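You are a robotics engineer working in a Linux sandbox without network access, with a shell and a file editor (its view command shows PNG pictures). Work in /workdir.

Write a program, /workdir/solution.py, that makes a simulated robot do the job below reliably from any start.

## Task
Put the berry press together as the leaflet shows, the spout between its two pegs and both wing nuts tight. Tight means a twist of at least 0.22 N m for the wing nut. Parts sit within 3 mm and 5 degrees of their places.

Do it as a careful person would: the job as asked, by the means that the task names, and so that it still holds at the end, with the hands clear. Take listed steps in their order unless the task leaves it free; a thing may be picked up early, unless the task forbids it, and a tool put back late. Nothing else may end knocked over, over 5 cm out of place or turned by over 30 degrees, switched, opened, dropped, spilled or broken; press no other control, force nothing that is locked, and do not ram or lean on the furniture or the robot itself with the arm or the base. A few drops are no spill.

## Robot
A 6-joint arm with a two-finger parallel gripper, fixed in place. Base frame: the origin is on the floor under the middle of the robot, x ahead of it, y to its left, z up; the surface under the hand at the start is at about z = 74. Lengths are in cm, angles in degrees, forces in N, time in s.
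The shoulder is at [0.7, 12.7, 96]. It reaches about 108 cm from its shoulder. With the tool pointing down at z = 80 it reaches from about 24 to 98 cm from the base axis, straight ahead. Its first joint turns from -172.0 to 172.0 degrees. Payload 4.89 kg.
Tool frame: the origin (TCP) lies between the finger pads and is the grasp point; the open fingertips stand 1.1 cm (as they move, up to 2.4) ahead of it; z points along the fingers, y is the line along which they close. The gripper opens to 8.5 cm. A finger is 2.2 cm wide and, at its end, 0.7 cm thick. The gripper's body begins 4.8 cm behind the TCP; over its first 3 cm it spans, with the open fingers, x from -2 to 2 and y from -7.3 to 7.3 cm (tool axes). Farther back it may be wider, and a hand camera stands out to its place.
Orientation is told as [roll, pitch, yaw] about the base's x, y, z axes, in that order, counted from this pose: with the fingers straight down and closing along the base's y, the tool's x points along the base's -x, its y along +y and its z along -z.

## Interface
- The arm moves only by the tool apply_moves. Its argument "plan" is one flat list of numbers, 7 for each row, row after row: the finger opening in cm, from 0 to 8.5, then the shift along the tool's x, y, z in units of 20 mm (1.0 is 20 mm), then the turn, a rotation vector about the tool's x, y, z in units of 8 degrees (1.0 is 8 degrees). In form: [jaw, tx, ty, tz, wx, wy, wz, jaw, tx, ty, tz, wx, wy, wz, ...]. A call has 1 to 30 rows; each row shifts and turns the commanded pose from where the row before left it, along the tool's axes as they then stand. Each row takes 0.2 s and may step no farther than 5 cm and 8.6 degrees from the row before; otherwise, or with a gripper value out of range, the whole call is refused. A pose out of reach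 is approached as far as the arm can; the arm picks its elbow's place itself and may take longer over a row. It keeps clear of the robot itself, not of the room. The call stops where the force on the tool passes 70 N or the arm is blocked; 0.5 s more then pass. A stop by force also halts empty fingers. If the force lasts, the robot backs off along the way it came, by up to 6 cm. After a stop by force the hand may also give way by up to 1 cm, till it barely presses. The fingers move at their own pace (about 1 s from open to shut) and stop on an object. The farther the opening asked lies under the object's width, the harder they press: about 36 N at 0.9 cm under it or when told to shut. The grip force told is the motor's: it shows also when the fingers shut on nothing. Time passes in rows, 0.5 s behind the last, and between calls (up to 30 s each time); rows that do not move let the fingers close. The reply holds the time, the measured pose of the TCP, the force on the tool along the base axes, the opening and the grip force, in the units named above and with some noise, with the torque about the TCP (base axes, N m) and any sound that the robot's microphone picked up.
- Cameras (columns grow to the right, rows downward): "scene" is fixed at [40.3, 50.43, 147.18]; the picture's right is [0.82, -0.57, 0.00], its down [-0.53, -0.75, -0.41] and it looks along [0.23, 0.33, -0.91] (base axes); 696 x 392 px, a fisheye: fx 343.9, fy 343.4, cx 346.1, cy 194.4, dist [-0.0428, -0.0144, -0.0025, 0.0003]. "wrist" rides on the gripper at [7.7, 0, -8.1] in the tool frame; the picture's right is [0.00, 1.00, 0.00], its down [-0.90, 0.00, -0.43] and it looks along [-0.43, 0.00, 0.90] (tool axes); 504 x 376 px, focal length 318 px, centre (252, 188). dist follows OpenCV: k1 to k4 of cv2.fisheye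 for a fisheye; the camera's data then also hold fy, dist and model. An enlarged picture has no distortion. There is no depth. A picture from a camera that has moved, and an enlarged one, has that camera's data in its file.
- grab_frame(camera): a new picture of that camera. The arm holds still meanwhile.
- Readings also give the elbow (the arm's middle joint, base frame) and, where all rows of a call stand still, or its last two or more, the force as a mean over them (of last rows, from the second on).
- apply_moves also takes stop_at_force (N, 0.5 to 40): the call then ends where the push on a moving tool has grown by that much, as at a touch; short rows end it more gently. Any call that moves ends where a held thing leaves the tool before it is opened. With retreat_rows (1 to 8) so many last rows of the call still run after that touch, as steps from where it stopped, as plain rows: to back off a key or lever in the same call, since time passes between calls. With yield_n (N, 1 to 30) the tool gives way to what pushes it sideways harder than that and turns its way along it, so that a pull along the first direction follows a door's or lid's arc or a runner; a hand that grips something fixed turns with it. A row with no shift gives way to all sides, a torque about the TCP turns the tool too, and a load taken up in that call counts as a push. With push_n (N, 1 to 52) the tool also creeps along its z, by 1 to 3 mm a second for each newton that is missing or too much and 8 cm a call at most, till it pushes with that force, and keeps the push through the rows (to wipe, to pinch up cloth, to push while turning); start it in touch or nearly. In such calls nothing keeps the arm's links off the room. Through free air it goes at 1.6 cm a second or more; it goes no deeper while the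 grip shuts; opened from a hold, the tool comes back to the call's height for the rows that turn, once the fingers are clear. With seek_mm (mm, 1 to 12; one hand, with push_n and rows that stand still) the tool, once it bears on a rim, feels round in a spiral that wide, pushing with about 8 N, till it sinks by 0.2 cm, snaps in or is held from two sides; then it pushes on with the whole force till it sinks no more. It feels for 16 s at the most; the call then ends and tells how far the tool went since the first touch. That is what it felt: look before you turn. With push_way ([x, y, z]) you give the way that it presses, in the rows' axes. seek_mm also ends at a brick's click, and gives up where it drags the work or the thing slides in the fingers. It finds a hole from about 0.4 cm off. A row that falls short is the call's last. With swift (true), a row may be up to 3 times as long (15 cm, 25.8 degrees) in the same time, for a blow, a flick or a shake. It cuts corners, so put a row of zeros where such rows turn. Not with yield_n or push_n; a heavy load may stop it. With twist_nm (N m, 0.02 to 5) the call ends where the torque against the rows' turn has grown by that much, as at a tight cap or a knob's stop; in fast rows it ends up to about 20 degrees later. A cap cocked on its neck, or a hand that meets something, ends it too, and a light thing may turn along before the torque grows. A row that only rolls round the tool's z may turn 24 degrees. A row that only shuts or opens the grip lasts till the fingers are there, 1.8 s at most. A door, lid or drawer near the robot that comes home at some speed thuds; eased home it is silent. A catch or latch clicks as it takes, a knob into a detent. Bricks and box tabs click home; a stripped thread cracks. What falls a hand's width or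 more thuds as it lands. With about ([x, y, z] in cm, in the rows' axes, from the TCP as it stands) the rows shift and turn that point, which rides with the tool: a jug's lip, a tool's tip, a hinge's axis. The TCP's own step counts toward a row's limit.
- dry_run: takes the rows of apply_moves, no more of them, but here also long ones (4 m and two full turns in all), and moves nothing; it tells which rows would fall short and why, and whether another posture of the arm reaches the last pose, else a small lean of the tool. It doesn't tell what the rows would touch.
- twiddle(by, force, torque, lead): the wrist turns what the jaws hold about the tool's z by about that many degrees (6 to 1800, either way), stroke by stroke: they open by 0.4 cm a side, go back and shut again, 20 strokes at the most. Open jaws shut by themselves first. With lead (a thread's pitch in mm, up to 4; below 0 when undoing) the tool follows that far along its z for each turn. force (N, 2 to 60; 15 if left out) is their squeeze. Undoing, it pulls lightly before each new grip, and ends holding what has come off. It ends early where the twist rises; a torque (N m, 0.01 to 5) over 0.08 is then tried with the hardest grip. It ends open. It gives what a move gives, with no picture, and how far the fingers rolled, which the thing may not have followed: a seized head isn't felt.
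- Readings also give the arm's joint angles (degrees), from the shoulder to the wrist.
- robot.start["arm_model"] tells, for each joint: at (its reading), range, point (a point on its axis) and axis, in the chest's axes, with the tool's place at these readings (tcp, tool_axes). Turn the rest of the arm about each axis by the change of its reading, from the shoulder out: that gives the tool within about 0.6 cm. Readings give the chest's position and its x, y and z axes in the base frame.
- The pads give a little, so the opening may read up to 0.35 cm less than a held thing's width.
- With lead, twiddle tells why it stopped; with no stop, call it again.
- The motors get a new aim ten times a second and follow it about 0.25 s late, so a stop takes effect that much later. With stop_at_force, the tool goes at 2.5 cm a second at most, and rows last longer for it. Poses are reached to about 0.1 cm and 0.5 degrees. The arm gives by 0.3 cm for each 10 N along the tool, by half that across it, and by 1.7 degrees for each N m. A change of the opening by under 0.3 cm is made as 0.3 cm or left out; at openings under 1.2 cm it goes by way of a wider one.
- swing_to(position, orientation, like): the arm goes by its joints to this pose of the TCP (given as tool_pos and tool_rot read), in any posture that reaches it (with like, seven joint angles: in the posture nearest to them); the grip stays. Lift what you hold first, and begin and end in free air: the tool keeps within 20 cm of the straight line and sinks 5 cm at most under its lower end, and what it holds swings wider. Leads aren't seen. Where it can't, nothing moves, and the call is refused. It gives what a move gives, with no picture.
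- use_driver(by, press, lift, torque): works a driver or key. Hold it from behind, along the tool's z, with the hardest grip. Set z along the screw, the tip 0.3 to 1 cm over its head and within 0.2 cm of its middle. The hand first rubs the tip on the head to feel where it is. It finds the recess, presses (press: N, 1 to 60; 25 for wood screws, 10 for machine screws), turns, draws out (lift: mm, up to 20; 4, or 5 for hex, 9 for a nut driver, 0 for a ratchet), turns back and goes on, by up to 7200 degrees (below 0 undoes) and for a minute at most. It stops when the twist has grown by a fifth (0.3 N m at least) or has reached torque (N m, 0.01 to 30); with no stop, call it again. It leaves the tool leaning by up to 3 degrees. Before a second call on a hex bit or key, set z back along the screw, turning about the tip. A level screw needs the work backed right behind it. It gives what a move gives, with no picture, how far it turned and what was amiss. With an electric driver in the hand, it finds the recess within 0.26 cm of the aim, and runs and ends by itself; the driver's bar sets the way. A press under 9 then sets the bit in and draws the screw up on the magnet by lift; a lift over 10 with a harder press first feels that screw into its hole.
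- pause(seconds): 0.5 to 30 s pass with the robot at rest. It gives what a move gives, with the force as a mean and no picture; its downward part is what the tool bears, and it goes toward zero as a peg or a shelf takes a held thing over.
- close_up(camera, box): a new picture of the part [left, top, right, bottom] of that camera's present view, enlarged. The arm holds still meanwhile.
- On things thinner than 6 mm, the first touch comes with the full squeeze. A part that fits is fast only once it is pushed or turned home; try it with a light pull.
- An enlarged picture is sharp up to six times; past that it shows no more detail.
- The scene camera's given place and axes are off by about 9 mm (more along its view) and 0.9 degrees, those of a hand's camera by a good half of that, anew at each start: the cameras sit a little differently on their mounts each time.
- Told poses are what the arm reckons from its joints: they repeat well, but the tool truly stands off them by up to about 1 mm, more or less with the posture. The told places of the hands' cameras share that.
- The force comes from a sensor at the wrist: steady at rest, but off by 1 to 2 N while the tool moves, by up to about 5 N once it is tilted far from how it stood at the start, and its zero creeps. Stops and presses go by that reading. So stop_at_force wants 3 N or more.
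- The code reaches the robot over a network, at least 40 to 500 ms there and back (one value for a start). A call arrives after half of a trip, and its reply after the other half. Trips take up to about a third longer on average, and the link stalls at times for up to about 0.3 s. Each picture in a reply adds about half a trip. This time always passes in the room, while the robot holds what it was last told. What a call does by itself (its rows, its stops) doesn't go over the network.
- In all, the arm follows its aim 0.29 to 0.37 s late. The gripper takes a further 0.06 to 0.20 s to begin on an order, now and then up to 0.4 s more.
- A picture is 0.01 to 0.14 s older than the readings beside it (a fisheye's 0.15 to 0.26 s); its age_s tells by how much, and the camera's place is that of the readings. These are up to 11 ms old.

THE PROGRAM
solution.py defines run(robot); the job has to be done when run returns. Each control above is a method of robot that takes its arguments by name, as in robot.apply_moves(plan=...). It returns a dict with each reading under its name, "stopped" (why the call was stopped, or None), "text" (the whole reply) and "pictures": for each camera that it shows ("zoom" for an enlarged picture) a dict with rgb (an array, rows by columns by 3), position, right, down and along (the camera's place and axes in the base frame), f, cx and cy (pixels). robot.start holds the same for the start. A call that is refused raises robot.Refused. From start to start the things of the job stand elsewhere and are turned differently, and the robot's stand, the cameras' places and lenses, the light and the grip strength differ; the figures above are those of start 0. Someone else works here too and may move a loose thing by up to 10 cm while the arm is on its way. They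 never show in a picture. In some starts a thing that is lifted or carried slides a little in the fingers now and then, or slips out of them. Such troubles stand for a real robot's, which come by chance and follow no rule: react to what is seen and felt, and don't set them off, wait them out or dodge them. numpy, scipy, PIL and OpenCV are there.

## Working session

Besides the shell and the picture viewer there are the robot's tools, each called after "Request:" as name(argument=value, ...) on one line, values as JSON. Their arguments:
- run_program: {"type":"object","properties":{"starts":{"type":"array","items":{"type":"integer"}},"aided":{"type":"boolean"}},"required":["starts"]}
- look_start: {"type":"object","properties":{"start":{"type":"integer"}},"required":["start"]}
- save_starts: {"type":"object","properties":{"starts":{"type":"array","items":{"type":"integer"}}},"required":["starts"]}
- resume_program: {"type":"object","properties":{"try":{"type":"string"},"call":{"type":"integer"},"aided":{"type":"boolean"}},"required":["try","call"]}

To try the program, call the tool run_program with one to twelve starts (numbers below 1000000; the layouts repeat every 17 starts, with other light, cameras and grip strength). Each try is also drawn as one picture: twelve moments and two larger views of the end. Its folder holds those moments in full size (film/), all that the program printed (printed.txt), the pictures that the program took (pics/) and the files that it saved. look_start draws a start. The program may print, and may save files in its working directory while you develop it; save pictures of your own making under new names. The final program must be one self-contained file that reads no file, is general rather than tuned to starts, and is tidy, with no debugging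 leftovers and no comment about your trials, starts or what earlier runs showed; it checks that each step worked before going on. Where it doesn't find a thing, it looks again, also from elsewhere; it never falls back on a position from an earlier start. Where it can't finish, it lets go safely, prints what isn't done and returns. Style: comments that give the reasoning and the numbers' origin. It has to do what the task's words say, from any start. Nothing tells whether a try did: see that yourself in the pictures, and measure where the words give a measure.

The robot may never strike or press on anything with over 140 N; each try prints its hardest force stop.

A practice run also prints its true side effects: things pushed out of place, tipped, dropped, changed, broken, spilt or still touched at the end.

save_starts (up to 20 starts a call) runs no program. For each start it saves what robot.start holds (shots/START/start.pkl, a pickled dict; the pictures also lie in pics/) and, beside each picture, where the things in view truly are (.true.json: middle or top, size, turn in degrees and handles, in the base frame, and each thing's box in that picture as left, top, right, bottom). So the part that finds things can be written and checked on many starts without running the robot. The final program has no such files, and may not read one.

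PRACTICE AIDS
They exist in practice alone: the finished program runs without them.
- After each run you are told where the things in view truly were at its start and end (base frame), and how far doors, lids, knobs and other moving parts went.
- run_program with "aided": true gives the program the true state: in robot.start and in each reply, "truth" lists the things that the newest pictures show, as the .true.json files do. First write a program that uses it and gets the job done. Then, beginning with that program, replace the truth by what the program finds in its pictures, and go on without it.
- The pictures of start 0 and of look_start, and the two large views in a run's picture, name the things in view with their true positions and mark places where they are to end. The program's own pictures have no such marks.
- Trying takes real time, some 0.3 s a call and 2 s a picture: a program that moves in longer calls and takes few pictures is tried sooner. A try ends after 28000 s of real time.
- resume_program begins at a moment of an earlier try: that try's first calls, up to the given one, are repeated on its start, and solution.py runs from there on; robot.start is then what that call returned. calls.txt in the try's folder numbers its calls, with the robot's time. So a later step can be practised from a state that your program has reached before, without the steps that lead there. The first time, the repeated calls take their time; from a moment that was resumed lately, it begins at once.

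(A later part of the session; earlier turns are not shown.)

Request:
run_program(starts=[322,323,324,325,326,327,328,329,330,331,332,333])

```text
start 322: the program ran to its end; ended at 1587 s after 909 calls; force stops 0; side effects: none; picture: runs/097_start322/film.png
truly, at the start (base frame, cm): juice pan middle [74.5, 8.5, 75.4], turned -47.0 degrees; press stave middle [27.6, 39.7, 80.3], turned 59.0 degrees; press stave middle [31.9, 37.1, 80.3], turned 59.0 degrees; press stave middle [36.1, 34.5, 80.3], turned 59.0 degrees; press stave middle [40.4, 31.9, 80.3], turned 59.0 degrees; press stave middle [31.1, 45.5, 80.3], turned 59.0 degrees; press stave middle [35.4, 42.9, 80.3], turned 59.0 degrees; press stave middle [39.7, 40.3, 80.3], turned 59.0 degrees; press stave middle [43.9, 37.7, 80.3], turned 59.0 degrees; basket hoop middle [51.1, 53.6, 75.1], turned -61.0 degrees; press ram middle [40.5, 68.8, 80.0], turned -62.0 degrees; press beam middle [90.9, 7.2, 75.1], turned 44.0 degrees; wing nut middle [80.1, -18.9, 75.2], turned 108.0 degrees; wing nut middle [95.9, -1.6, 75.2], turned 102.0 degrees; stave holder middle [35.8, 38.7, 75.4], turned -31.0 degrees
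truly, at the end (base frame, cm): juice pan middle [60.9, 27.8, 78.0], turned -45.0 degrees; press stave middle [58.1, 25.1, 82.5], turned 135.0 degrees; press stave middle [56.5, 29.1, 82.5], turned 90.0 degrees; press stave middle [67.9, 28.9, 82.5], turned -90.0 degrees; press stave middle [58.2, 33.1, 82.5], turned -135.0 degrees; press stave middle [62.1, 23.3, 82.5], turned 0.0 degrees; press stave middle [62.3, 34.7, 82.5], turned -180.0 degrees; press stave middle [66.3, 33.0, 82.5], turned -45.0 degrees; basket hoop middle [62.1, 29.0, 87.1], turned -90.0 degrees; press ram middle [62.3, 28.9, 84.8], turned -107.0 degrees; press beam middle [62.2, 28.9, 91.9], turned -45.0 degrees; wing nut middle [54.9, 36.3, 94.2], turned -20.0 degrees; wing nut middle [69.6, 21.6, 94.2], turned -119.0 degrees; berry press base middle [62.2, 29.0, 84.8], turned -45.0 degrees; leaflet middle [85.5, 50.5, 87.3], turned -41.0 degrees
Setback: the pan slipped out of the fingers.
Setback: the pan slipped out of the fingers.
The press is together and both wing nuts are tight.

start 323: the program ran to its end; ended at 1496 s after 832 calls; force stops 0; side effects: none; picture: runs/097_start323/film.png
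truly, at the start (base frame, cm): juice pan middle [73.4, 20.1, 75.4], turned -43.0 degrees; press stave middle [22.8, 50.7, 80.3], turned 36.0 degrees; press stave middle [25.8, 46.7, 80.3], turned 36.0 degrees; press stave middle [28.8, 42.7, 80.3], turned 36.0 degrees; press stave middle [31.8, 38.6, 80.3], turned 36.0 degrees; press stave middle [28.3, 54.7, 80.3], turned 36.0 degrees; press stave middle [31.3, 50.7, 80.3], turned 36.0 degrees; press stave middle [34.2, 46.7, 80.3], turned 36.0 degrees; press stave middle [37.2, 42.7, 80.3], turned 36.0 degrees; basket hoop middle [52.4, 67.5, 75.1], turned -126.0 degrees; press ram middle [42.1, 84.0, 80.0], turned 45.0 degrees; press beam middle [92.5, 17.3, 75.1], turned 43.0 degrees; wing nut middle [64.5, -2.7, 75.2], turned 135.0 degrees; wing nut middle [90.7, 5.1, 75.2], turned 18.0 degrees; stave holder middle [30.0, 46.7, 75.4], turned -54.0 degrees
truly, at the end (base frame, cm): juice pan middle [57.4, 38.4, 78.0], turned -45.0 degrees; press stave middle [54.7, 35.6, 82.5], turned 134.0 degrees; press stave middle [53.0, 39.6, 82.5], turned 89.0 degrees; press stave middle [64.4, 39.7, 82.5], turned -91.0 degrees; press stave middle [58.8, 34.0, 82.5], turned -1.0 degrees; press stave middle [58.7, 45.3, 82.5], turned 179.0 degrees; press stave middle [62.8, 43.6, 82.5], turned -46.0 degrees; basket hoop middle [58.6, 39.6, 87.2], turned -136.0 degrees; press ram middle [58.7, 39.6, 84.8], turned 0.0 degrees; press beam middle [58.6, 39.6, 91.9], turned -45.0 degrees; wing nut middle [51.3, 47.0, 94.2], turned -40.0 degrees; wing nut middle [66.0, 32.2, 94.2], turned -105.0 degrees; berry press base middle [58.7, 39.6, 84.8], turned -45.0 degrees; leaflet middle [84.8, 52.8, 87.3], turned -40.0 degrees
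The press is together and both wing nuts are tight.

start 324: the program ran to its end; ended at 1458 s after 881 calls; force stops 0; side effects: none; picture: runs/097_start324/film.png
truly, at the start (base frame, cm): juice pan middle [56.1, -51.0, 75.4], turned -91.0 degrees; press stave middle [54.8, 9.1, 80.3], turned -31.0 degrees; press stave middle [52.3, 4.8, 80.3], turned -31.0 degrees; press stave middle [49.7, 0.5, 80.3], turned -31.0 degrees; press stave middle [47.2, -3.8, 80.3], turned -31.0 degrees; press stave middle [60.7, 5.7, 80.3], turned -31.0 degrees; press stave middle [58.1, 1.4, 80.3], turned -31.0 degrees; press stave middle [55.6, -2.9, 80.3], turned -31.0 degrees; press stave middle [53.0, -7.2, 80.3], turned -31.0 degrees; basket hoop middle [82.9, -2.0, 75.1], turned -20.0 degrees; press ram middle [83.8, 15.7, 80.0], turned 17.0 degrees; press beam middle [60.8, -63.8, 75.1], turned 2.0 degrees; wing nut middle [45.3, -71.6, 75.2], turned -64.0 degrees; wing nut middle [52.1, -75.9, 75.2], turned 32.0 degrees
truly, at the end (base frame, cm): juice pan middle [57.7, -28.5, 78.0], turned -90.0 degrees; press stave middle [53.8, -28.6, 82.5], turned 91.0 degrees; press stave middle [55.5, -24.5, 82.5], turned 46.0 degrees; press stave middle [63.6, -32.5, 82.5], turned -134.0 degrees; press stave middle [59.6, -22.9, 82.5], turned -180.0 degrees; press stave middle [55.5, -32.5, 82.5], turned -44.0 degrees; press stave middle [63.6, -24.5, 82.5], turned -44.0 degrees; press stave middle [65.2, -28.5, 82.5], turned -89.0 degrees; press stave middle [59.5, -34.2, 82.5], turned -179.0 degrees; basket hoop middle [59.5, -28.6, 87.2], turned -89.0 degrees; press ram middle [59.4, -28.6, 84.8], turned -73.0 degrees; press beam middle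 [59.5, -28.6, 91.9], turned -90.0 degrees; wing nut middle [59.5, -18.1, 94.2], turned 30.0 degrees; wing nut middle [59.5, -38.9, 94.2], turned -90.0 degrees; berry press base middle [59.5, -28.5, 84.8], turned -90.0 degrees
Setback: the fingers met something over the pan.
The press is together and both wing nuts are tight.

start 325: the program ran to its end; ended at 1816 s after 998 calls; force stops 0; side effects: none; picture: runs/097_start325/film.png
truly, at the start (base frame, cm): juice pan middle [76.6, 16.8, 75.4], turned -49.0 degrees; press stave middle [24.9, 46.5, 80.3], turned 15.0 degrees; press stave middle [26.2, 41.6, 80.3], turned 15.0 degrees; press stave middle [27.5, 36.8, 80.3], turned 15.0 degrees; press stave middle [28.8, 32.0, 80.3], turned 15.0 degrees; press stave middle [31.5, 48.2, 80.3], turned 15.0 degrees; press stave middle [32.8, 43.4, 80.3], turned 15.0 degrees; press stave middle [34.1, 38.6, 80.3], turned 15.0 degrees; press stave middle [35.4, 33.8, 80.3], turned 15.0 degrees; basket hoop middle [62.1, 60.0, 75.1], turned -135.0 degrees; press ram middle [43.5, 70.1, 80.0], turned 171.0 degrees; press beam middle [84.1, 3.6, 75.1], turned 46.0 degrees; wing nut middle [91.1, 0.0, 75.2], turned 153.0 degrees; stave holder middle [30.1, 40.1, 75.4], turned -75.0 degrees; berry press base middle [58.7, 32.5, 84.8], turned -45.0 degrees
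truly, at the end (base frame, cm): juice pan middle [57.5, 32.5, 78.0], turned -48.0 degrees; press stave middle [54.7, 29.8, 82.5], turned 132.0 degrees; press stave middle [53.2, 34.0, 82.5], turned 86.0 degrees; press stave middle [64.5, 33.5, 82.5], turned -94.0 degrees; press stave middle [58.6, 28.0, 82.5], turned -3.0 degrees; press stave middle [59.1, 39.4, 82.5], turned 177.0 degrees; press stave middle [63.1, 37.5, 82.5], turned -48.0 degrees; press stave middle [62.7, 29.5, 82.5], turned -139.0 degrees; basket hoop middle [58.8, 33.8, 87.2], turned 176.0 degrees; press ram middle [58.8, 33.9, 84.8], turned 123.0 degrees; press beam middle [58.8, 33.8, 91.9], turned -47.0 degrees; wing nut middle [51.7, 41.3, 94.2], turned 54.0 degrees; wing nut middle [65.9, 26.1, 94.1], turned -11.0 degrees; berry press base middle [58.8, 33.7, 84.8], turned -47.0 degrees; leaflet middle [88.5, 42.0, 87.3], turned -40.0 degrees
Setback: the pan turned in the fingers.
Setback: the pan slipped out of the fingers.
The press is together and both wing nuts are tight.

start 326: the program ran to its end; ended at 1501 s after 820 calls; force stops 0; side effects: none; picture: runs/097_start326/film.png
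truly, at the start (base frame, cm): juice pan middle [89.5, 33.6, 75.4], turned -20.0 degrees; press stave middle [33.9, 63.0, 80.3], turned 19.0 degrees; press stave middle [35.5, 58.2, 80.3], turned 19.0 degrees; press stave middle [37.1, 53.5, 80.3], turned 19.0 degrees; press stave middle [38.7, 48.7, 80.3], turned 19.0 degrees; press stave middle [40.3, 65.1, 80.3], turned 19.0 degrees; press stave middle [41.9, 60.4, 80.3], turned 19.0 degrees; press stave middle [43.5, 55.7, 80.3], turned 19.0 degrees; press stave middle [45.1, 50.9, 80.3], turned 19.0 degrees; basket hoop middle [52.4, 76.5, 75.1], turned 159.0 degrees; press ram middle [36.1, 88.3, 80.0], turned 48.0 degrees; press beam middle [73.1, 11.9, 75.1], turned 84.0 degrees; wing nut middle [95.9, 2.3, 75.2], turned 45.0 degrees; wing nut middle [102.1, 13.0, 75.2], turned 167.0 degrees; berry press base middle [62.2, 43.1, 84.8], turned -45.0 degrees; stave holder middle [39.5, 56.9, 75.4], turned -71.0 degrees
truly, at the end (base frame, cm): juice pan middle [60.9, 41.8, 78.0], turned -45.0 degrees; press stave middle [58.1, 39.1, 82.5], turned 134.0 degrees; press stave middle [56.5, 43.2, 82.5], turned 89.0 degrees; press stave middle [67.9, 43.1, 82.5], turned -91.0 degrees; press stave middle [58.2, 47.1, 82.5], turned -136.0 degrees; press stave middle [62.2, 37.4, 82.5], turned -1.0 degrees; press stave middle [62.3, 48.8, 82.5], turned 179.0 degrees; press stave middle [66.2, 47.1, 82.5], turned -46.0 degrees; press stave middle [66.2, 39.0, 82.5], turned -136.0 degrees; basket hoop middle [62.2, 43.1, 87.1], turned 89.0 degrees; press ram middle [62.2, 43.2, 84.8], turned 3.0 degrees; press beam middle [62.3, 43.1, 91.9], turned -45.0 degrees; wing nut middle [69.6, 35.8, 94.2], turned 5.0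 degrees; wing nut middle [54.9, 50.5, 94.2], turned -138.0 degrees; berry press base middle [62.2, 43.1, 84.8], turned -45.0 degrees
The press is together and both wing nuts are tight.

start 327: the program ran to its end; ended at 1676 s after 855 calls; force stops 0; side effects: none; picture: runs/097_start327/film.png
truly, at the start (base frame, cm): juice pan middle [52.6, -61.3, 75.4], turned -92.0 degrees; press stave middle [58.5, -6.5, 80.3], turned -2.0 degrees; press stave middle [58.3, -11.5, 80.3], turned -2.0 degrees; press stave middle [58.2, -16.5, 80.3], turned -2.0 degrees; press stave middle [58.0, -21.5, 80.3], turned -2.0 degrees; press stave middle [65.3, -6.7, 80.3], turned -2.0 degrees; press stave middle [65.1, -11.7, 80.3], turned -2.0 degrees; press stave middle [65.0, -16.7, 80.3], turned -2.0 degrees; press stave middle [64.8, -21.7, 80.3], turned -2.0 degrees; basket hoop middle [88.5, -13.4, 75.1], turned 96.0 degrees; press ram middle [46.8, 7.0, 80.0], turned -147.0 degrees; press beam middle [50.5, -77.0, 75.1], turned -7.0 degrees; wing nut middle [33.1, -71.4, 75.2], turned 19.0 degrees; wing nut middle [49.0, -87.3, 75.2], turned 154.0 degrees; berry press base middle [59.5, -38.5, 84.8], turned -90.0 degrees; stave holder middle [61.6, -14.1, 75.4], turned -92.0 degrees
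truly, at the end (base frame, cm): juice pan middle [57.7, -38.5, 78.0], turned -90.0 degrees; press stave middle [53.8, -38.5, 82.5], turned 89.0 degrees; press stave middle [55.5, -34.5, 82.5], turned 44.0 degrees; press stave middle [63.6, -42.5, 82.5], turned -135.0 degrees; press stave middle [59.4, -32.8, 82.5], turned 179.0 degrees; press stave middle [55.6, -42.6, 82.5], turned -46.0 degrees; press stave middle [63.6, -34.5, 82.5], turned -46.0 degrees; press stave middle [65.2, -38.5, 82.5], turned -90.0 degrees; press stave middle [59.6, -44.2, 82.5], turned 1.0 degrees; basket hoop middle [59.6, -38.5, 87.2], turned -1.0 degrees; press ram middle [59.5, -38.5, 84.8], turned 123.0 degrees; press beam middle [59.5, -38.5, 91.9], turned 90.0 degrees; wing nut middle [59.5, -28.1, 94.2], turned -165.0 degrees; wing nut middle [59.5, -48.9, 94.2], turned 52.0 degrees; berry press base middle [59.5, -38.5, 84.8], turned -90.0 degrees; leaflet middle [88.2, -48.7, 87.3], turned -103.0 degrees
The press is together and both wing nuts are tight.

start 328: the program ran to its end; ended at 2147 s after 1068 calls; force stops 0; side effects: none; picture: runs/097_start328/film.png
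truly, at the start (base frame, cm): juice pan middle [67.7, 19.9, 75.4], turned -45.0 degrees; press stave middle [22.0, 54.9, 80.3], turned 48.0 degrees; press stave middle [25.7, 51.6, 80.3], turned 48.0 degrees; press stave middle [29.5, 48.2, 80.3], turned 48.0 degrees; press stave middle [33.2, 44.9, 80.3], turned 48.0 degrees; press stave middle [26.5, 60.0, 80.3], turned 48.0 degrees; press stave middle [30.2, 56.6, 80.3], turned 48.0 degrees; press stave middle [34.0, 53.3, 80.3], turned 48.0 degrees; press stave middle [37.7, 50.0, 80.3], turned 48.0 degrees; basket hoop middle [35.2, 75.6, 75.1], turned 131.0 degrees; press ram middle [15.6, 64.6, 80.0], turned -15.0 degrees; press beam middle [78.6, 14.0, 75.1], turned 45.0 degrees; wing nut middle [76.6, 1.6, 75.2], turned -31.0 degrees; wing nut middle [88.9, 30.6, 75.2], turned 81.0 degrees; berry press base middle [51.6, 39.6, 84.8], turned -45.0 degrees; stave holder middle [29.8, 52.4, 75.4], turned -42.0 degrees
truly, at the end (base frame, cm): juice pan middle [50.4, 38.3, 78.0], turned -46.0 degrees; press stave middle [47.5, 35.6, 82.5], turned 134.0 degrees; press stave middle [46.3, 39.6, 82.5], turned 89.0 degrees; press stave middle [57.6, 39.2, 82.6], turned -91.0 degrees; press stave middle [47.8, 43.6, 82.5], turned -136.0 degrees; press stave middle [51.6, 34.2, 82.5], turned -1.0 degrees; press stave middle [51.7, 45.3, 82.5], turned 179.0 degrees; press stave middle [55.5, 43.3, 82.5], turned 134.0 degrees; press stave middle [55.7, 35.5, 82.5], turned 44.0 degrees; basket hoop middle [51.4, 43.6, 85.2], turned 31.0 degrees; press ram middle [15.6, 64.6, 80.0], turned -15.0 degrees; press beam middle [78.6, 14.0, 75.1], turned 45.0 degrees; wing nut middle [88.9, 30.6, 75.2], turned 81.0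 degrees; berry press base middle [51.6, 39.6, 84.8], turned -45.0 degrees; leaflet middle [71.4, 65.6, 87.3], turned -56.0 degrees; stave holder middle [29.8, 52.4, 75.4], turned -42.0 degrees
Setback: the pan is not where it was.
Setback: the stave slipped out of the fingers.
Setback: the hoop slipped out of the fingers.
Setback: the fingers met something in the basket.
Setback: the hoop is not on the staves.
Setback: the hoop is not to be found.
Setback: the hoop is not to be found.
Setback: the hoop is not to be found.
Setback: the hoop is not to be found.
Setback: the hoop is not to be found.
Not done: put the hoop on, put the ram in, put the beam on, run the wing nuts on, tighten the wing nuts, see that every part is in its place.

start 329: the program ran to its end; ended at 1551 s after 848 calls; force stops 0; side effects: none; picture: runs/097_start329/film.png
truly, at the start (base frame, cm): juice pan middle [75.9, 7.8, 75.4], turned -45.0 degrees; press stave middle [27.1, 43.7, 80.3], turned 34.0 degrees; press stave middle [29.9, 39.5, 80.3], turned 34.0 degrees; press stave middle [32.7, 35.4, 80.3], turned 34.0 degrees; press stave middle [35.5, 31.3, 80.3], turned 34.0 degrees; press stave middle [32.7, 47.5, 80.3], turned 34.0 degrees; press stave middle [35.5, 43.4, 80.3], turned 34.0 degrees; press stave middle [38.3, 39.2, 80.3], turned 34.0 degrees; press stave middle [41.1, 35.1, 80.3], turned 34.0 degrees; basket hoop middle [63.8, 55.0, 75.1], turned 134.0 degrees; press ram middle [46.6, 66.6, 80.0], turned -179.0 degrees; press beam middle [90.8, 4.0, 75.1], turned 46.0 degrees; wing nut middle [78.9, -8.6, 75.2], turned -122.0 degrees; wing nut middle [99.8, -1.0, 75.2], turned -133.0 degrees; berry press base middle [62.2, 29.0,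 84.8], turned -45.0 degrees
truly, at the end (base frame, cm): juice pan middle [60.9, 27.7, 78.0], turned -45.0 degrees; press stave middle [58.2, 24.9, 82.5], turned 134.0 degrees; press stave middle [56.5, 28.8, 82.5], turned 89.0 degrees; press stave middle [67.9, 29.0, 82.5], turned -89.0 degrees; press stave middle [58.2, 33.0, 82.5], turned -136.0 degrees; press stave middle [62.2, 23.3, 82.5], turned -1.0 degrees; press stave middle [62.2, 34.6, 82.5], turned 179.0 degrees; press stave middle [66.2, 33.0, 82.5], turned -46.0 degrees; press stave middle [66.3, 25.0, 82.5], turned -136.0 degrees; basket hoop middle [62.2, 29.1, 87.2], turned 89.0 degrees; press ram middle [62.1, 29.0, 84.8], turned 136.0 degrees; press beam middle [62.2, 28.9, 91.9], turned -45.0 degrees; wing nut middle [54.8, 36.4, 94.2], turned 38.0 degrees; wing nut middle [69.6, 21.7, 94.2], turned 179.0 degrees; berry press base middle [62.2, 29.0, 84.8], turned -45.0 degrees; leaflet middle [94.6, 41.3, 87.3], turned -29.0 degrees
The press is together and both wing nuts are tight.

start 330: the program ran to its end; ended at 2444 s after 1427 calls; force stops 0; side effects: bp nut0 on the floor; picture: runs/097_start330/film.png
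truly, at the start (base frame, cm): juice pan middle [72.6, 18.5, 75.4], turned -41.0 degrees; press stave middle [20.6, 48.7, 80.3], turned 46.0 degrees; press stave middle [24.3, 45.3, 80.3], turned 46.0 degrees; press stave middle [27.9, 41.8, 80.3], turned 46.0 degrees; press stave middle [31.5, 38.4, 80.3], turned 46.0 degrees; press stave middle [25.3, 53.6, 80.3], turned 46.0 degrees; press stave middle [28.9, 50.2, 80.3], turned 46.0 degrees; press stave middle [32.6, 46.8, 80.3], turned 46.0 degrees; press stave middle [36.2, 43.3, 80.3], turned 46.0 degrees; basket hoop middle [46.7, 61.0, 75.1], turned 97.0 degrees; press ram middle [36.8, 78.5, 80.0], turned 151.0 degrees; press beam middle [82.3, 10.2, 75.1], turned 46.0 degrees; wing nut middle [73.5, -7.8, 75.2], turned -164.0 degrees; wing nut middle [98.9, 13.0, 75.2], turned 37.0 degrees; berry press base middle [55.2, 36.1, 84.8], turned -45.0 degrees; stave holder middle [28.4, 46.0, 75.4], turned -44.0 degrees
truly, at the end (base frame, cm): juice pan middle [53.9, 34.8, 78.0], turned -45.0 degrees; press stave middle [51.1, 32.1, 82.5], turned 134.0 degrees; press stave middle [49.4, 36.1, 82.5], turned 89.0 degrees; press stave middle [51.1, 40.1, 82.5], turned -136.0 degrees; press stave middle [59.2, 40.1, 82.5], turned -46.0 degrees; press stave middle [59.2, 32.1, 82.5], turned -136.0 degrees; basket hoop middle [55.2, 36.1, 87.2], turned 44.0 degrees; press ram middle [55.1, 36.1, 84.8], turned 107.0 degrees; press beam middle [55.2, 36.1, 91.9], turned -45.0 degrees; wing nut middle [62.5, 28.7, 94.2], turned 67.0 degrees; leaflet middle [85.0, 51.8, 87.3], turned -43.0 degrees; berry press base middle [55.2, 36.1, 84.8], turned -45.0 degrees
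Setback: the fingers met something over the pan.
Setback: the pan slipped out of the fingers.
Setback: the wing nut slipped out of the fingers.
Setback: the wing nut is not to be found.
Setback: the wing nut is not to be found.
Setback: the wing nut is not to be found.
Setback: the wing nut is not to be found.
Setback: the wing nut is not to be found.
Setback: the wing nut is not to be found.
Setback: the wing nut is not to be found.
Not done: run the wing nuts on, tighten the wing nuts, see that every part is in its place.

start 331: the program ran to its end; ended at 1708 s after 816 calls; force stops 0; side effects: none; picture: runs/097_start331/film.png
truly, at the start (base frame, cm): juice pan middle [82.7, 24.1, 75.4], turned -46.0 degrees; press stave middle [36.8, 57.0, 80.3], turned 36.0 degrees; press stave middle [39.8, 52.9, 80.3], turned 36.0 degrees; press stave middle [42.7, 48.9, 80.3], turned 36.0 degrees; press stave middle [45.6, 44.8, 80.3], turned 36.0 degrees; press stave middle [42.4, 60.9, 80.3], turned 36.0 degrees; press stave middle [45.3, 56.9, 80.3], turned 36.0 degrees; press stave middle [48.2, 52.8, 80.3], turned 36.0 degrees; press stave middle [51.1, 48.8, 80.3], turned 36.0 degrees; basket hoop middle [58.0, 67.7, 75.1], turned -101.0 degrees; press ram middle [27.7, 69.9, 80.0], turned -103.0 degrees; press beam middle [94.6, 14.8, 75.1], turned 42.0 degrees; wing nut middle [75.8, -10.8, 75.2], turned 96.0 degrees; wing nut middle [103.0, 13.6, 75.2], turned -78.0 degrees; stave holder middle [44.0, 52.9, 75.4], turned -54.0 degrees; berry press base middle [65.8, 39.6, 84.8], turned -45.0 degrees
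truly, at the end (base frame, cm): juice pan middle [64.5, 38.4, 78.0], turned -45.0 degrees; press stave middle [61.8, 35.6, 82.5], turned 135.0 degrees; press stave middle [60.1, 39.7, 82.5], turned 90.0 degrees; press stave middle [71.4, 39.6, 82.5], turned -89.0 degrees; press stave middle [61.7, 43.7, 82.5], turned -135.0 degrees; press stave middle [65.7, 33.9, 82.5], turned 0.0 degrees; press stave middle [65.8, 45.3, 82.5], turned 180.0 degrees; press stave middle [69.8, 43.6, 82.5], turned -45.0 degrees; press stave middle [69.8, 35.6, 82.5], turned 45.0 degrees; basket hoop middle [65.7, 39.6, 87.1], turned -180.0 degrees; press ram middle [65.7, 39.6, 84.8], turned -148.0 degrees; press beam middle [65.8, 39.6, 91.9], turned -45.0 degrees; wing nut middle [58.4, 47.0, 94.2], turned -137.0 degrees; wing nut middle [73.1, 32.3, 94.2], turned -119.0 degrees; berry press base middle [65.8, 39.6, 84.8], turned -45.0 degrees
The press is together and both wing nuts are tight.

start 332: the program ran to its end; ended at 1673 s after 942 calls; force stops 0; side effects: none; picture: runs/097_start332/film.png
truly, at the start (base frame, cm): juice pan middle [83.8, -57.8, 75.4], turned 176.0 degrees; press stave middle [57.9, 6.4, 80.3], turned 8.0 degrees; press stave middle [58.5, 1.5, 80.3], turned 8.0 degrees; press stave middle [59.2, -3.5, 80.3], turned 8.0 degrees; press stave middle [59.9, -8.4, 80.3], turned 8.0 degrees; press stave middle [64.6, 7.3, 80.3], turned 8.0 degrees; press stave middle [65.3, 2.4, 80.3], turned 8.0 degrees; press stave middle [65.9, -2.6, 80.3], turned 8.0 degrees; press stave middle [66.6, -7.6, 80.3], turned 8.0 degrees; basket hoop middle [95.7, -2.6, 75.1], turned -160.0 degrees; press ram middle [79.9, 18.1, 80.0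], turned -123.0 degrees; press beam middle [54.1, -63.9, 75.1], turned -109.0 degrees; wing nut middle [64.2, -64.8, 75.2], turned -141.0 degrees; wing nut middle [74.4, -76.3, 75.2], turned 177.0 degrees
truly, at the end (base frame, cm): juice pan middle [72.6, -28.4, 78.0], turned -89.0 degrees; press stave middle [68.8, -28.5, 82.5], turned 91.0 degrees; press stave middle [70.4, -24.4, 82.5], turned 46.0 degrees; press stave middle [78.5, -32.4, 82.5], turned -135.0 degrees; press stave middle [74.4, -22.7, 82.5], turned 180.0 degrees; press stave middle [70.5, -32.6, 82.5], turned -46.0 degrees; press stave middle [78.4, -24.3, 82.5], turned -44.0 degrees; press stave middle [80.1, -28.3, 82.5], turned -89.0 degrees; press stave middle [74.5, -34.1, 82.5], turned 180.0 degrees; basket hoop middle [74.4, -28.3, 87.2], turned 89.0 degrees; press ram middle [74.5, -28.5, 84.8], turned 147.0 degrees; press beam middle [74.5, -28.5, 91.9], turned 90.0 degrees; wing nut middle [74.5, -38.9, 94.2], turned 100.0 degrees; wing nut middle [74.5, -18.1, 94.2], turned 24.0 degrees; berry press base middle [74.5, -28.5, 84.8], turned -90.0 degrees
Setback: the stave slipped out of the fingers.
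The press is together and both wing nuts are tight.

start 333: the program ran to its end; ended at 1828 s after 1064 calls; force stops 0; side effects: none; picture: runs/097_start333/film.png
truly, at the start (base frame, cm): juice pan middle [86.7, 6.7, 75.4], turned -38.0 degrees; press stave middle [31.9, 39.0, 80.3], turned 40.0 degrees; press stave middle [35.1, 35.1, 80.3], turned 40.0 degrees; press stave middle [38.3, 31.3, 80.3], turned 40.0 degrees; press stave middle [41.5, 27.5, 80.3], turned 40.0 degrees; press stave middle [37.1, 43.3, 80.3], turned 40.0 degrees; press stave middle [40.3, 39.5, 80.3], turned 40.0 degrees; press stave middle [43.5, 35.7, 80.3], turned 40.0 degrees; press stave middle [46.7, 31.8, 80.3], turned 40.0 degrees; basket hoop middle [54.0, 49.6, 75.1], turned 53.0 degrees; press ram middle [26.7, 51.5, 80.0], turned -100.0 degrees; press beam middle [58.9, -1.0, 75.1], turned -56.0 degrees; wing nut middle [92.9, -15.9, 75.2], turned 88.0 degrees; wing nut middle [98.4, -11.3, 75.2], turned 169.0 degrees; stave holder middle [39.3, 35.4, 75.4], turned -50.0 degrees
truly, at the end (base frame, cm): juice pan middle [64.5, 24.2, 78.0], turned -45.0 degrees; press stave middle [61.7, 21.5, 82.5], turned 134.0 degrees; press stave middle [60.0, 25.5, 82.5], turned 89.0 degrees; press stave middle [71.4, 25.6, 82.5], turned -90.0 degrees; press stave middle [61.7, 29.5, 82.5], turned -136.0 degrees; press stave middle [65.8, 19.8, 82.5], turned -1.0 degrees; press stave middle [65.6, 31.2, 82.5], turned -1.0 degrees; press stave middle [69.7, 29.5, 82.5], turned -45.0 degrees; press stave middle [69.8, 21.5, 82.5], turned -136.0 degrees; basket hoop middle [65.8, 25.5, 87.2], turned -1.0 degrees; press ram middle [65.7, 25.5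, 84.8], turned -145.0 degrees; press beam middle [65.8, 25.5, 91.9], turned 135.0 degrees; wing nut middle [73.1, 18.1, 94.2], turned -177.0 degrees; wing nut middle [58.4, 32.8, 94.2], turned 43.0 degrees; berry press base middle [65.8, 25.5, 84.8], turned -45.0 degrees
The press is together and both wing nuts are tight.
```

```bash
cd /workdir && cat tmp/pm.py && ls runs/097_start328 && ls runs/097_start328/pics | wc -l && ls runs/097_start328/pics | grep png | tail -120 | tr '\n' ' ' && grep -n -i -E "left|slip|thud" runs/097_start328/calls.txt | cut -c1-250 | head -20; sed -n 1,6p runs/097_start328/calls.txt | cut -c1-300
```

```text
# pm.py RUN ncols scale 288z 305w ... : montage of a run's own pictures
import sys,cv2,numpy as np
r,n,s=sys.argv[1],int(sys.argv[2]),float(sys.argv[3]); I=[]
for a in sys.argv[4:]:
    im=cv2.imread(f"/workdir/runs/{r}/pics/{int(a[:-1]):03d}_{'zoom' if a[-1]=='z' else 'wrist'}.png"); im=cv2.resize(im,(int(504*s),int(376*s)),interpolation=cv2.INTER_AREA); cv2.putText(im,a,(3,14),0,.5,(0,255,255),1); I.append(im)
while len(I)%n: I.append(I[0]*0)
cv2.imwrite('/workdir/tmp/m.png',np.vstack([np.hstack(I[k:k+n]) for k in range(0,len(I),n)]))
calls.txt
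film
film.png
pics
printed.txt
solution.py
568
620_zoom.png 623_zoom.png 627_wrist.png 630_wrist.png 633_wrist.png 636_zoom.png 639_zoom.png 642_zoom.png 645_zoom.png 648_zoom.png 651_zoom.png 655_zoom.png 658_zoom.png 661_zoom.png 667_wrist.png 670_wrist.png 673_wrist.png 676_wrist.png 679_wrist.png 682_wrist.png 685_wrist.png 688_wrist.png 691_wrist.png 695_wrist.png 698_wrist.png 701_wrist.png 704_zoom.png 707_zoom.png 710_zoom.png 713_zoom.png 716_zoom.png 720_zoom.png 723_zoom.png 726_zoom.png 729_zoom.png 732_wrist.png 735_wrist.png 738_wrist.png 741_zoom.png 744_zoom.png 747_zoom.png 750_zoom.png 754_zoom.png 757_zoom.png 760_zoom.png 763_zoom.png 766_zoom.png 772_wrist.png 775_wrist.png 778_wrist.png 781_wrist.png 784_wrist.png 787_wrist.png 790_wrist.png 793_wrist.png 797_wrist.png 800_wrist.png 803_wrist.png 806_wrist.png 809_zoom.png 812_zoom.png 815_zoom.png 818_zoom.png 821_zoom.png 824_zoom.png 828_zoom.png 831_zoom.png 834_zoom.png 837_wrist.png 840_wrist.png 843_wrist.png 846_zoom.png 849_zoom.png 852_zoom.png 855_zoom.png 858_zoom.png 861_zoom.png 864_zoom.png 868_zoom.png 871_zoom.png 877_wrist.png 880_wrist.png 883_wrist.png 886_wrist.png 889_wrist.png 892_wrist.png 895_wrist.png 898_wrist.png 901_wrist.png 904_wrist.png 907_wrist.png 910_wrist.png 914_zoom.png 917_zoom.png 920_zoom.png 923_zoom.png 926_zoom.png 929_zoom.png 932_zoom.png 935_zoom.png 938_zoom.png 941_wrist.png 944_wrist.png 947_wrist.png 950_zoom.png 954_zoom.png 957_zoom.png 960_zoom.png 963_zoom.png 966_zoom.png 969_zoom.png 972_zoom.png 975_zoom.png 981_wrist.png 984_wrist.png 987_wrist.png 990_wrist.png 993_wrist.png 996_wrist.png 999_wrist.png 1 2.2 s apply_moves
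2 3.4 s apply_moves
3 3.8 s dry_run
4 8.3 s apply_moves
5 8.7 s grab_frame
6 9.3 s dry_run
```

View /workdir/runs/097_start328/film.png

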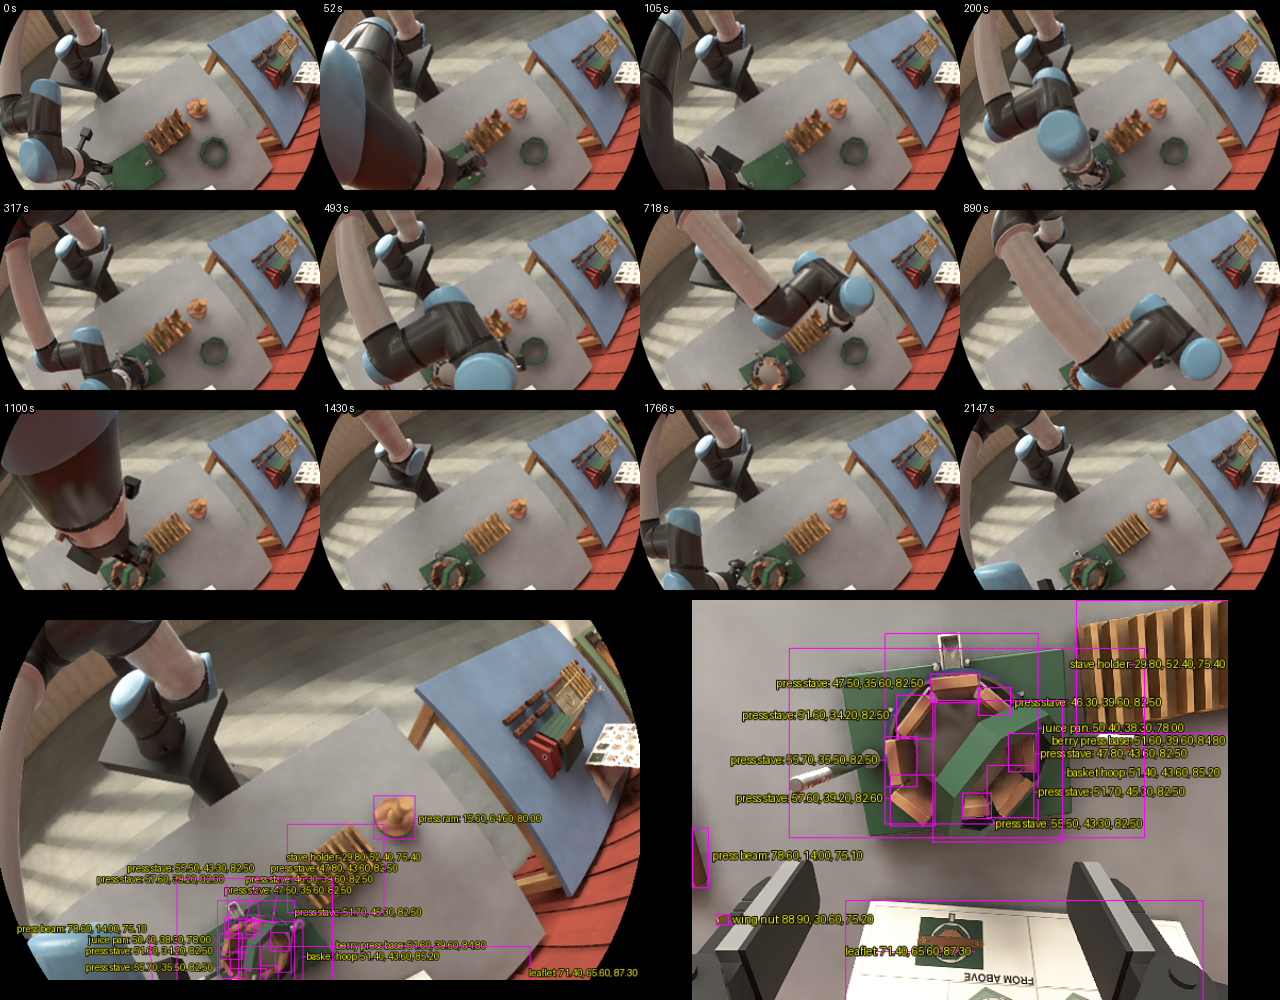

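View /workdir/runs/097_start330/film.png

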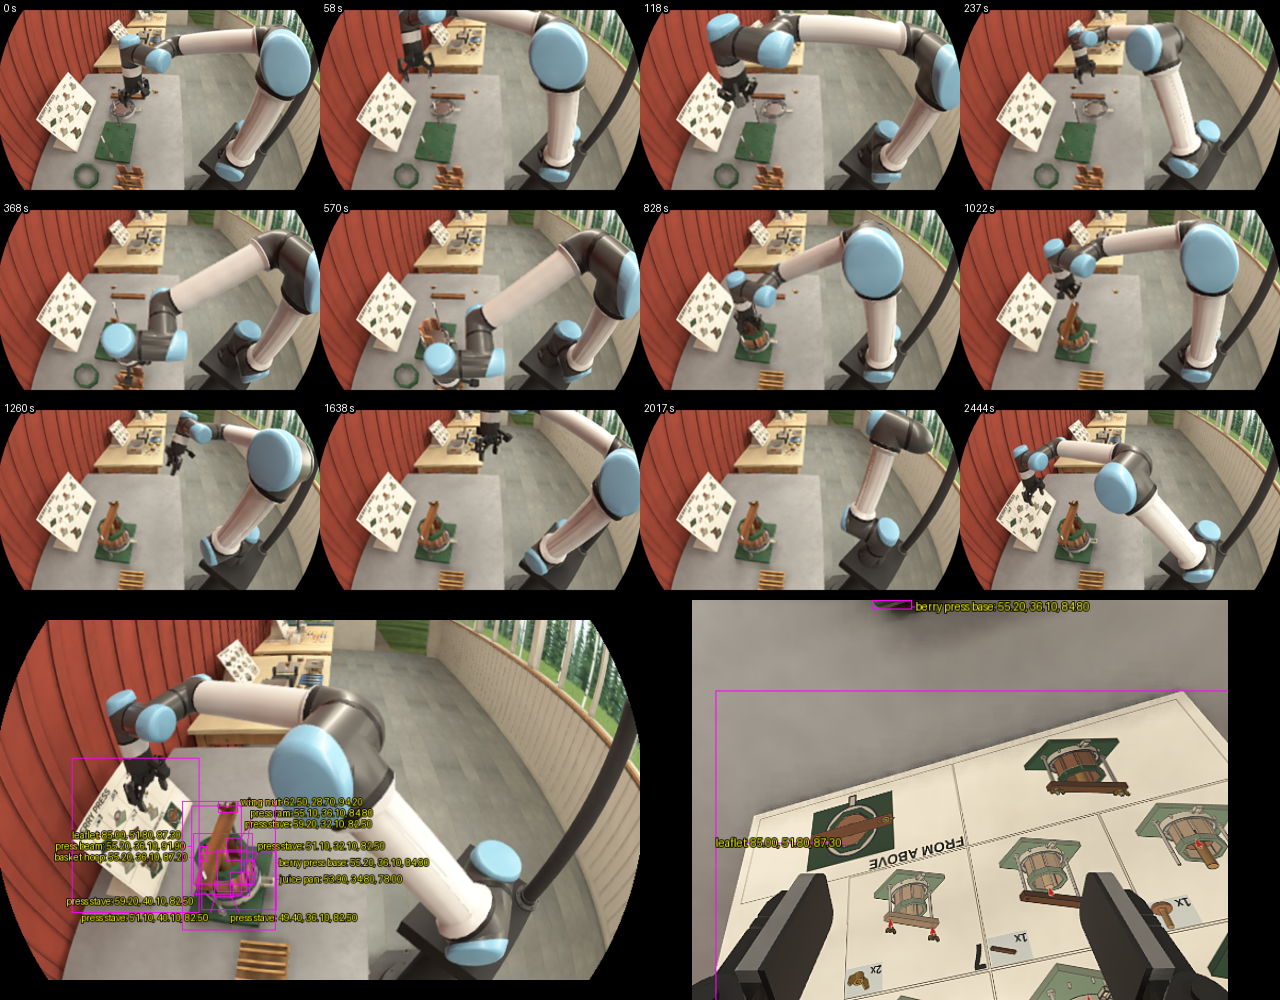

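```bash
cd /workdir && cat src/5_scene.py | sed -n 1,306p
```

```text
# ---------------------------------------------------------------------------------------------
# Finding the things
# ---------------------------------------------------------------------------------------------

LIKELY = 0.35                                 # colour score; a part gives 0.5 to 0.9
SURE = 0.68                                   # share of edges found; a right fit gives about 0.9
TRACKED, GONE = 0.6, 0.35                     # the same for a thing that should be where it was
AFAR = 0.5                                    # the same in the survey, where things look small
UNSEEN = 0.36                                 # what is out of sight is neither found nor gone
MOVED_BY = 13.0                               # someone may move a thing by 10 cm
ROLLS = 40.0                                  # how far a dropped part is likely to get
EVERYWHERE = ([35, 0], 95)                    # a circle round all that the arm can reach


class Scene:
    """What is where, and the ways of looking that keep it known."""

    def __init__(self, arm):
        self.arm, self.things, self.eye = arm, arm.things, Eye(arm)
        self.base = self.holder = None
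        self.press, self.stock = [], []       # the base and what is on it; staves in the holder
        self.seen = []                        # things that had a close look since the last setback
        self.spots = []                       # at and between the parts: surely on the table

    def all_of(self, shape):
        return [thing for thing in self.things if thing.shape is shape]

    def forget(self, part):
        """The part is no longer known to be anywhere."""
        part.handled = True
        for group in (self.press, self.stock, self.seen):
            if part in group:
                group.remove(part)

    def survey(self, offset=0):
        """Pictures of all the table in reach, from two arcs over everything that stands there."""
        arm, views = self.arm, []
        if self.things:
            arm.travel(tool_pose(*(along(self.bearing) * 48)[:2], TABLE + 44, self.bearing))
        else:
            arm.move(at(place(arm.aim) * [1, 1, 0] + UP * (TABLE + 41), arm.aim))
        arm.grip(8.5)                         # the hand is empty, and wide fingers hide least
        bearings = np.arange(-75, 76, 30) * (-1 if self.bearing > 0 else 1) + offset
        for radius, height, lean, arc in ((48, 44, 0, bearings), (66, 42, 18, bearings[::-1])):
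            for angle in arc:
                try:
                    arm.travel(tool_pose(*(along(angle) * radius)[:2], TABLE + height, angle, lean))
                except NoWay:
                    continue                  # the neighbouring pictures overlap this one
                views.append(self.eye.snap())
        return views

    @property
    def bearing(self):
        return bearing(place(self.arm.aim))

    def discover(self):
        """Finds every part roughly, learns how the camera sits, and then finds them better."""
        wanted = [('base', BASE, 1), ('pan', PAN, 1), ('stave holder', HOLDER, 1),
                  ('hoop', HOOP, 1), ('ram', RAM, 1), ('beam', BEAM, 1), ('wing nut', NUT, 2),
                  ('leaflet', LEAFLET, 1)]
        views = []
        for offset in (0, 15):
            views += self.survey(offset)
            found = [(score, Thing(name, shape, pose)) for name, shape, count in wanted
                     for score, pose in self.eye.search(views, PATTERNS[shape], *EVERYWHERE, count)]
            missing = [thing.name for score, thing in found if score < LIKELY]
            if not missing:
                break
        if 'base' in missing or 'stave holder' in missing:
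            raise Setback('not found: ' + ', '.join(missing))
        self.things[:] = [thing for _, thing in found]
        self.base, self.holder = self.all_of(BASE) + self.all_of(HOLDER)
        self.press = [self.base]
        self.stock = [Thing('stave', STAVE, self.holder.pose @ slot) for slot in HOLDER_SLOTS]
        self.things += self.stock
        self.calibrate(views)
        self.seen = [self.base]
        sure = [self.base] + [thing for _, thing in found[1:] if self.confirm(views, thing)]
        self.spots = [place(a.pose + b.pose) / 2 for a, b in combinations(sure, 2)]
        self.spots += [place(thing.pose) for thing in sure if thing.shape in (PAN, HOOP, RAM, BEAM)]

    def confirm(self, survey, thing):
        """Fits a thing's edges where its colours put it. If they don't bear that out, the next
        best places are tried, and then close looks. Tells whether it was found."""
        def fitted(pose):
            near = sorted(survey, key=lambda view: norm(place(view.tool - pose)))[:5]
            return self.fit_on_table(near, thing, pose, 1.5), thing.pose

        results = [fitted(thing.pose)]
        if results[0][0] < AFAR:
            results += map(fitted, self.candidates(survey, thing, *EVERYWHERE))
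        support, pose = max(results, key=lambda result: result[0])
        carry(self.group_of(thing), pose if support > AFAR else results[0][1])
        if support < AFAR and thing.shape is not LEAFLET:     # that is only to be kept clear of
            with suppress(Setback):
                self.find(thing)
        return support > AFAR or thing in self.seen

    def calibrate(self, survey):
        """Seen from all round, the base tells its own pose and that of the camera on its mount.
        The survey, which has it off the middle of the picture, tells the camera's roll."""
        base, eye, views = self.base, self.eye, []
        for distance, side, lean in ((42, 0, 20), (38, -60, -10), (42, -130, 15), (34, 0, -10),
                                     (38, 60, 15), (42, 130, -10)):
            self.face([base], distance, side, lean)
            views.append(eye.zoom(base.points(), 2.0))
        eye.fit(views + survey, [base], (1.2, 1.2, 0, 0, 0, 3), None, (0.8, 0.8, 1, 0.8, 0.8, 0.8))
        if eye.fit(views + survey, [base], (0.2, 0.2, 0, 0, 0, 0.5), None, (0.3,) * 6) < 0.42:
            raise Setback('the base does not look as it should')

        def paint_at_pegs(pose):              # the pegs are bare metal, and not placed evenly
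            pegs = moved(pose, [[(x, y, PLATE_TOP + z) for x, y in PEGS] for z in (0.4, 0.8, 1.2)])
            return sum(lookup(view.colour('green'), view.project(pegs, eye.mount), 0.5).sum()
                       for view in views)
        base.pose = min((base.pose @ half for half in turns(360, 180)), key=paint_at_pegs)

    def face(self, group, distance=38, side=0, lean=5):
        """Brings the camera to where it sees the things best, near the asked side and lean."""
        points = np.vstack([thing.points() for thing in group])
        middle = (points.min(0) + points.max(0)) / 2
        obstacles, hiding = self.arm.obstacles(), self.arm.obstacles(skip=group)
        options = []
        for farther, aside, tipped in product((0, 6), (0, 30, -30, 60, -60), (0, 12, -12, 24, 36)):
            pose = viewing_pose(middle, distance + farther, bearing(middle) + side + aside,
                                lean + tipped)
            if self.arm.room(pose, obstacles, 8.5, self.arm.cargo()) > 2:
                hidden = hiding.hide(points[::4] + 0.3 * UP, moved(pose, CAMERA_AT), 0).mean()
                cost = 3 * hidden + farther / 10 + abs(aside) / 60 + abs(tipped) / 40
                options.append((cost, pose))
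        for _, pose in sorted(options, key=lambda option: option[0])[:5]:
            try:
                self.arm.travel(pose)
            except NoWay:
                continue
            if self.arm.held is None and self.arm.jaw < 8.5:
                self.arm.grip(8.5)
            return
        raise NoWay(f'the camera finds no place to see the {group[0].name} from')

    def group_of(self, thing):
        if thing is self.holder:
            return [thing] + self.stock
        return self.press if thing is self.base else [thing]

    def fit_on_table(self, views, thing, pose, reach=0.8):
        yaw = np.degrees(1.2 * reach / np.percentile(norm(thing.shape.edges[:, :2]), 80))
        starts = [pose @ variant for variant in PATTERNS[thing.shape].variants]
        return self.eye.best_fit(views, self.group_of(thing), starts,
                                 (reach, reach, 0, 0, 0, min(yaw, 14)))

    def candidates(self, views, thing, middle, reach):
        """Where the colours hint that the thing stands, best first, but not where its twin is."""
        if thing.shape not in PATTERNS:
            return []
        twins = [other.middle() for other in self.all_of(thing.shape) if other is not thing]
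        alike = [self.holder] + self.stock if thing.shape in (RAM, BEAM) else []
        found = self.eye.search(views, PATTERNS[thing.shape], middle, reach, 2 + len(twins),
                                known=alike)
        if thing.handled and norm((place(self.base.pose) - thing.middle())[:2]) < ROLLS:
            found += self.eye.search(views, PATTERNS[thing.shape], place(self.base.pose), 12,
                                     floor=TABLE + PLATE_TOP + 0.4)     # on the plate or its pegs
            found.sort(key=lambda result: -result[0])
        likely = LIKELY / (3 if thing is self.base else 1.6)      # the press hides most of the base
        poses = [pose for score, pose in found
                 if score > likely and all(norm((twin - place(pose))[:2]) > 2 for twin in twins)]
        if thing in (self.base, self.holder):     # they look the same turned round, but weren't
            return [pose @ turn(UP * 180 * (pose[:3, 0] @ thing.pose[:3, 0] < 0)) for pose in poses]
        return poses

    def find(self, thing):
        subject = self.holder if thing in self.stock else thing
        if subject not in self.seen:
            self.locate(subject)
            self.seen.append(subject)

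    def hints(self, views, thing, middle, reach):
        """Poses that the colours hint at: on its foot, and any way up if it was handled."""
        poses = self.candidates(views, thing, middle, reach)[:2]
        if thing.handled:
            poses += self.eye.search_freely(views, thing, thing.middle(), min(reach, ROLLS))
        if thing.handled and reach > ROLLS:
            poses += self.eye.search_freely(views, thing, middle, reach)
        return poses

    def whereabouts(self, thing):
        """Where to look closely for a thing: about where it was, then by a new survey."""
        def apart(poses):                     # one close look takes in 6 cm all round
            return [pose for k, pose in enumerate(poses)
                    if all(norm(place(pose - earlier)) > 6 for earlier in poses[:k])]

        last = thing.pose
        if thing.handled:
            views = self.look_round([thing], 42, 30)
            yield from apart(self.hints(views, thing, thing.middle(), 22))[:3]
        yield last
        yield from apart(self.hints(self.survey(15), thing, *EVERYWHERE))[:5]

    def locate(self, thing):
        if thing is self.base and self.track(self.look_round([thing], 38, 3), thing) > TRACKED:
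            return
        group, last = self.group_of(thing), thing.pose
        for pose in self.whereabouts(thing):
            carry(group, pose)
            with suppress(NoWay):
                if (self.locate_fallen(thing) if thing.handled
                        else any(self.locate_upright(thing, side) for side in (0, 60, -60))):
                    return
            carry(group, last)
        thing.handled = thing not in (self.base, self.holder)     # it may have been knocked over
        raise Setback(f'the {thing.name} is not to be found')

    def locate_upright(self, thing, side):
        """Finds a thing that stands on the table near where it is believed to be."""
        group, last = self.group_of(thing), thing.pose
        self.face(group, 38, side)
        for pose in self.candidates([self.eye.snap()], thing, thing.middle(), MOVED_BY) + [last]:
            outline = []
            for variant in PATTERNS[thing.shape].variants:
                carry(group, pose @ variant)
                outline += [member.points() for member in group]
            if norm((pose - last)[:2, 3]) > 5:
                self.face(group, 38, side)
            if self.fit_on_table([self.eye.zoom(np.vstack(outline))], thing, pose) > SURE:
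                return True
        carry(group, last)
        return False

    def locate_fallen(self, thing):
        """Finds a part in any pose close to where it is believed to be."""
        views, size = self.look_round([thing], 30, 3.5), norm(np.ptp(thing.corners(), axis=0))
        starts = [thing.pose] + self.hints(views, thing, thing.middle(), size / 2 + 2)[:12]
        if thing.shape is STAVE:              # it may have dropped back into a slot
            starts += [self.holder.pose @ slot for slot in HOLDER_SLOTS]
        else:                                 # its turn is told only once the rest fits
            self.fit_freely(views, thing, starts)
            starts = [thing.pose @ variant for variant in PATTERNS[thing.shape].variants]
        found = self.fit_freely(views, thing, starts) > SURE
        if thing.shape in (STAVE, BEAM) and tilt_of(thing.pose) > 90:
            thing.pose = thing.pose @ end_over_end(thing.shape)
        if thing.shape is RAM:                # it is round, so its x may as well be the high side
            thing.pose = thing.pose @ turn(UP * bearing(thing.pose[2, :3]))
        return found

    def fit_freely(self, views, thing, starts):
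        """Fits all of a pose from each start, letting the edges stray by about 0.5 cm. Only such
        poses count in which the thing rests on something, and is not inside another one."""
        sizes = thing.shape.edges[:, :3].var(0)
        spread = (0.4, 0.4, 0.4, *np.minimum(np.degrees(0.4 / np.sqrt(sizes.sum() - sizes)), 12))
        bearers = self.arm.obstacles([thing])
        massive = self.arm.obstacles([thing, self.holder] + self.all_of(PAN))     # these have slots
        overlap = 0.25 if thing.shape is STAVE else 1.25     # a rod may pass through the others
        results = []
        for thing.pose in starts:
            frame = at(thing.middle(), thing.pose)
            support = self.eye.best_fit(views, [thing], [thing.pose], spread, frame)
            rests = thing.distance(bearers) < 0.6
            inside = massive.distance(thing.middle()[None])[0] < -overlap
            results.append((support if rests and not inside else 0.0, thing.pose))
        support, thing.pose = max(results, key=lambda result: result[0])
        if thing.corners()[:, 2].min() < TABLE + 0.25:
            thing.pose = thing.on_table(thing.pose)
        return support

    def look_round(self, parts, distance, margin):
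        """Views of the parts from two sides and from straight above."""
        views = []
        for side, lean in ((-50, 15), (50, 15), (0, -13)):
            self.face(parts, distance, side, lean)
            views.append(self.eye.zoom(np.vstack([part.points() for part in parts]), margin))
        return views

    def track(self, views, bearer):
        """Fits the base or the pan anew, or else the whole press, and moves all of the press
        with it: it may have been pushed, and each posture of the arm errs in its own way.
        Gives the share of the edges that were found."""
        before, best, spread = bearer.pose, 0.0, (0.45, 0.45, 0.15, 0, 0, 1.5)
        press = sorted(self.press, key=lambda thing: thing is not bearer)
        for group in ([bearer], press):
            best = max(best, self.eye.best_fit(views, group, [before], spread))
            after = bearer.pose
            carry(group, before)
            if best > TRACKED:
                carry(press, after)
                break
        return best

    def fit_held(self, views, slide):
        """Fits the held part. Mostly it has only slid down between the pads, by up to slide; that
        it has swivelled or slid sideways is believed only where that fits much better."""
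        arm, thing, down = self.arm, self.arm.held, min(slide, 0.45)
        starts = [shift(-UP * slid) @ arm.pose @ arm.hold for slid in np.arange(0, slide, 0.6)]
        pads, needed = flat(*moved(arm.pose, UP), bearing(arm.pose[:3, 1]) + 90), 0.5
        for spread in ((0.1, 0.35, down, 3, 3, 1.5), (0.6, 0.35, down, 3, 9, 1.5)):
            support = self.eye.best_fit(views, [thing], starts, spread, pads)
            if support > needed:
                arm.hold, needed = inv(arm.pose) @ thing.pose, support + 0.13
        thing.pose = arm.pose @ arm.hold

    def inspect(self, parts, distance=30):
        """Looks at parts on the press; gives the views."""
        views = self.look_round(parts, distance, 3.0)
        if self.track(views, self.base) < GONE:
            raise Setback('the press is not where it was')
        return views
```

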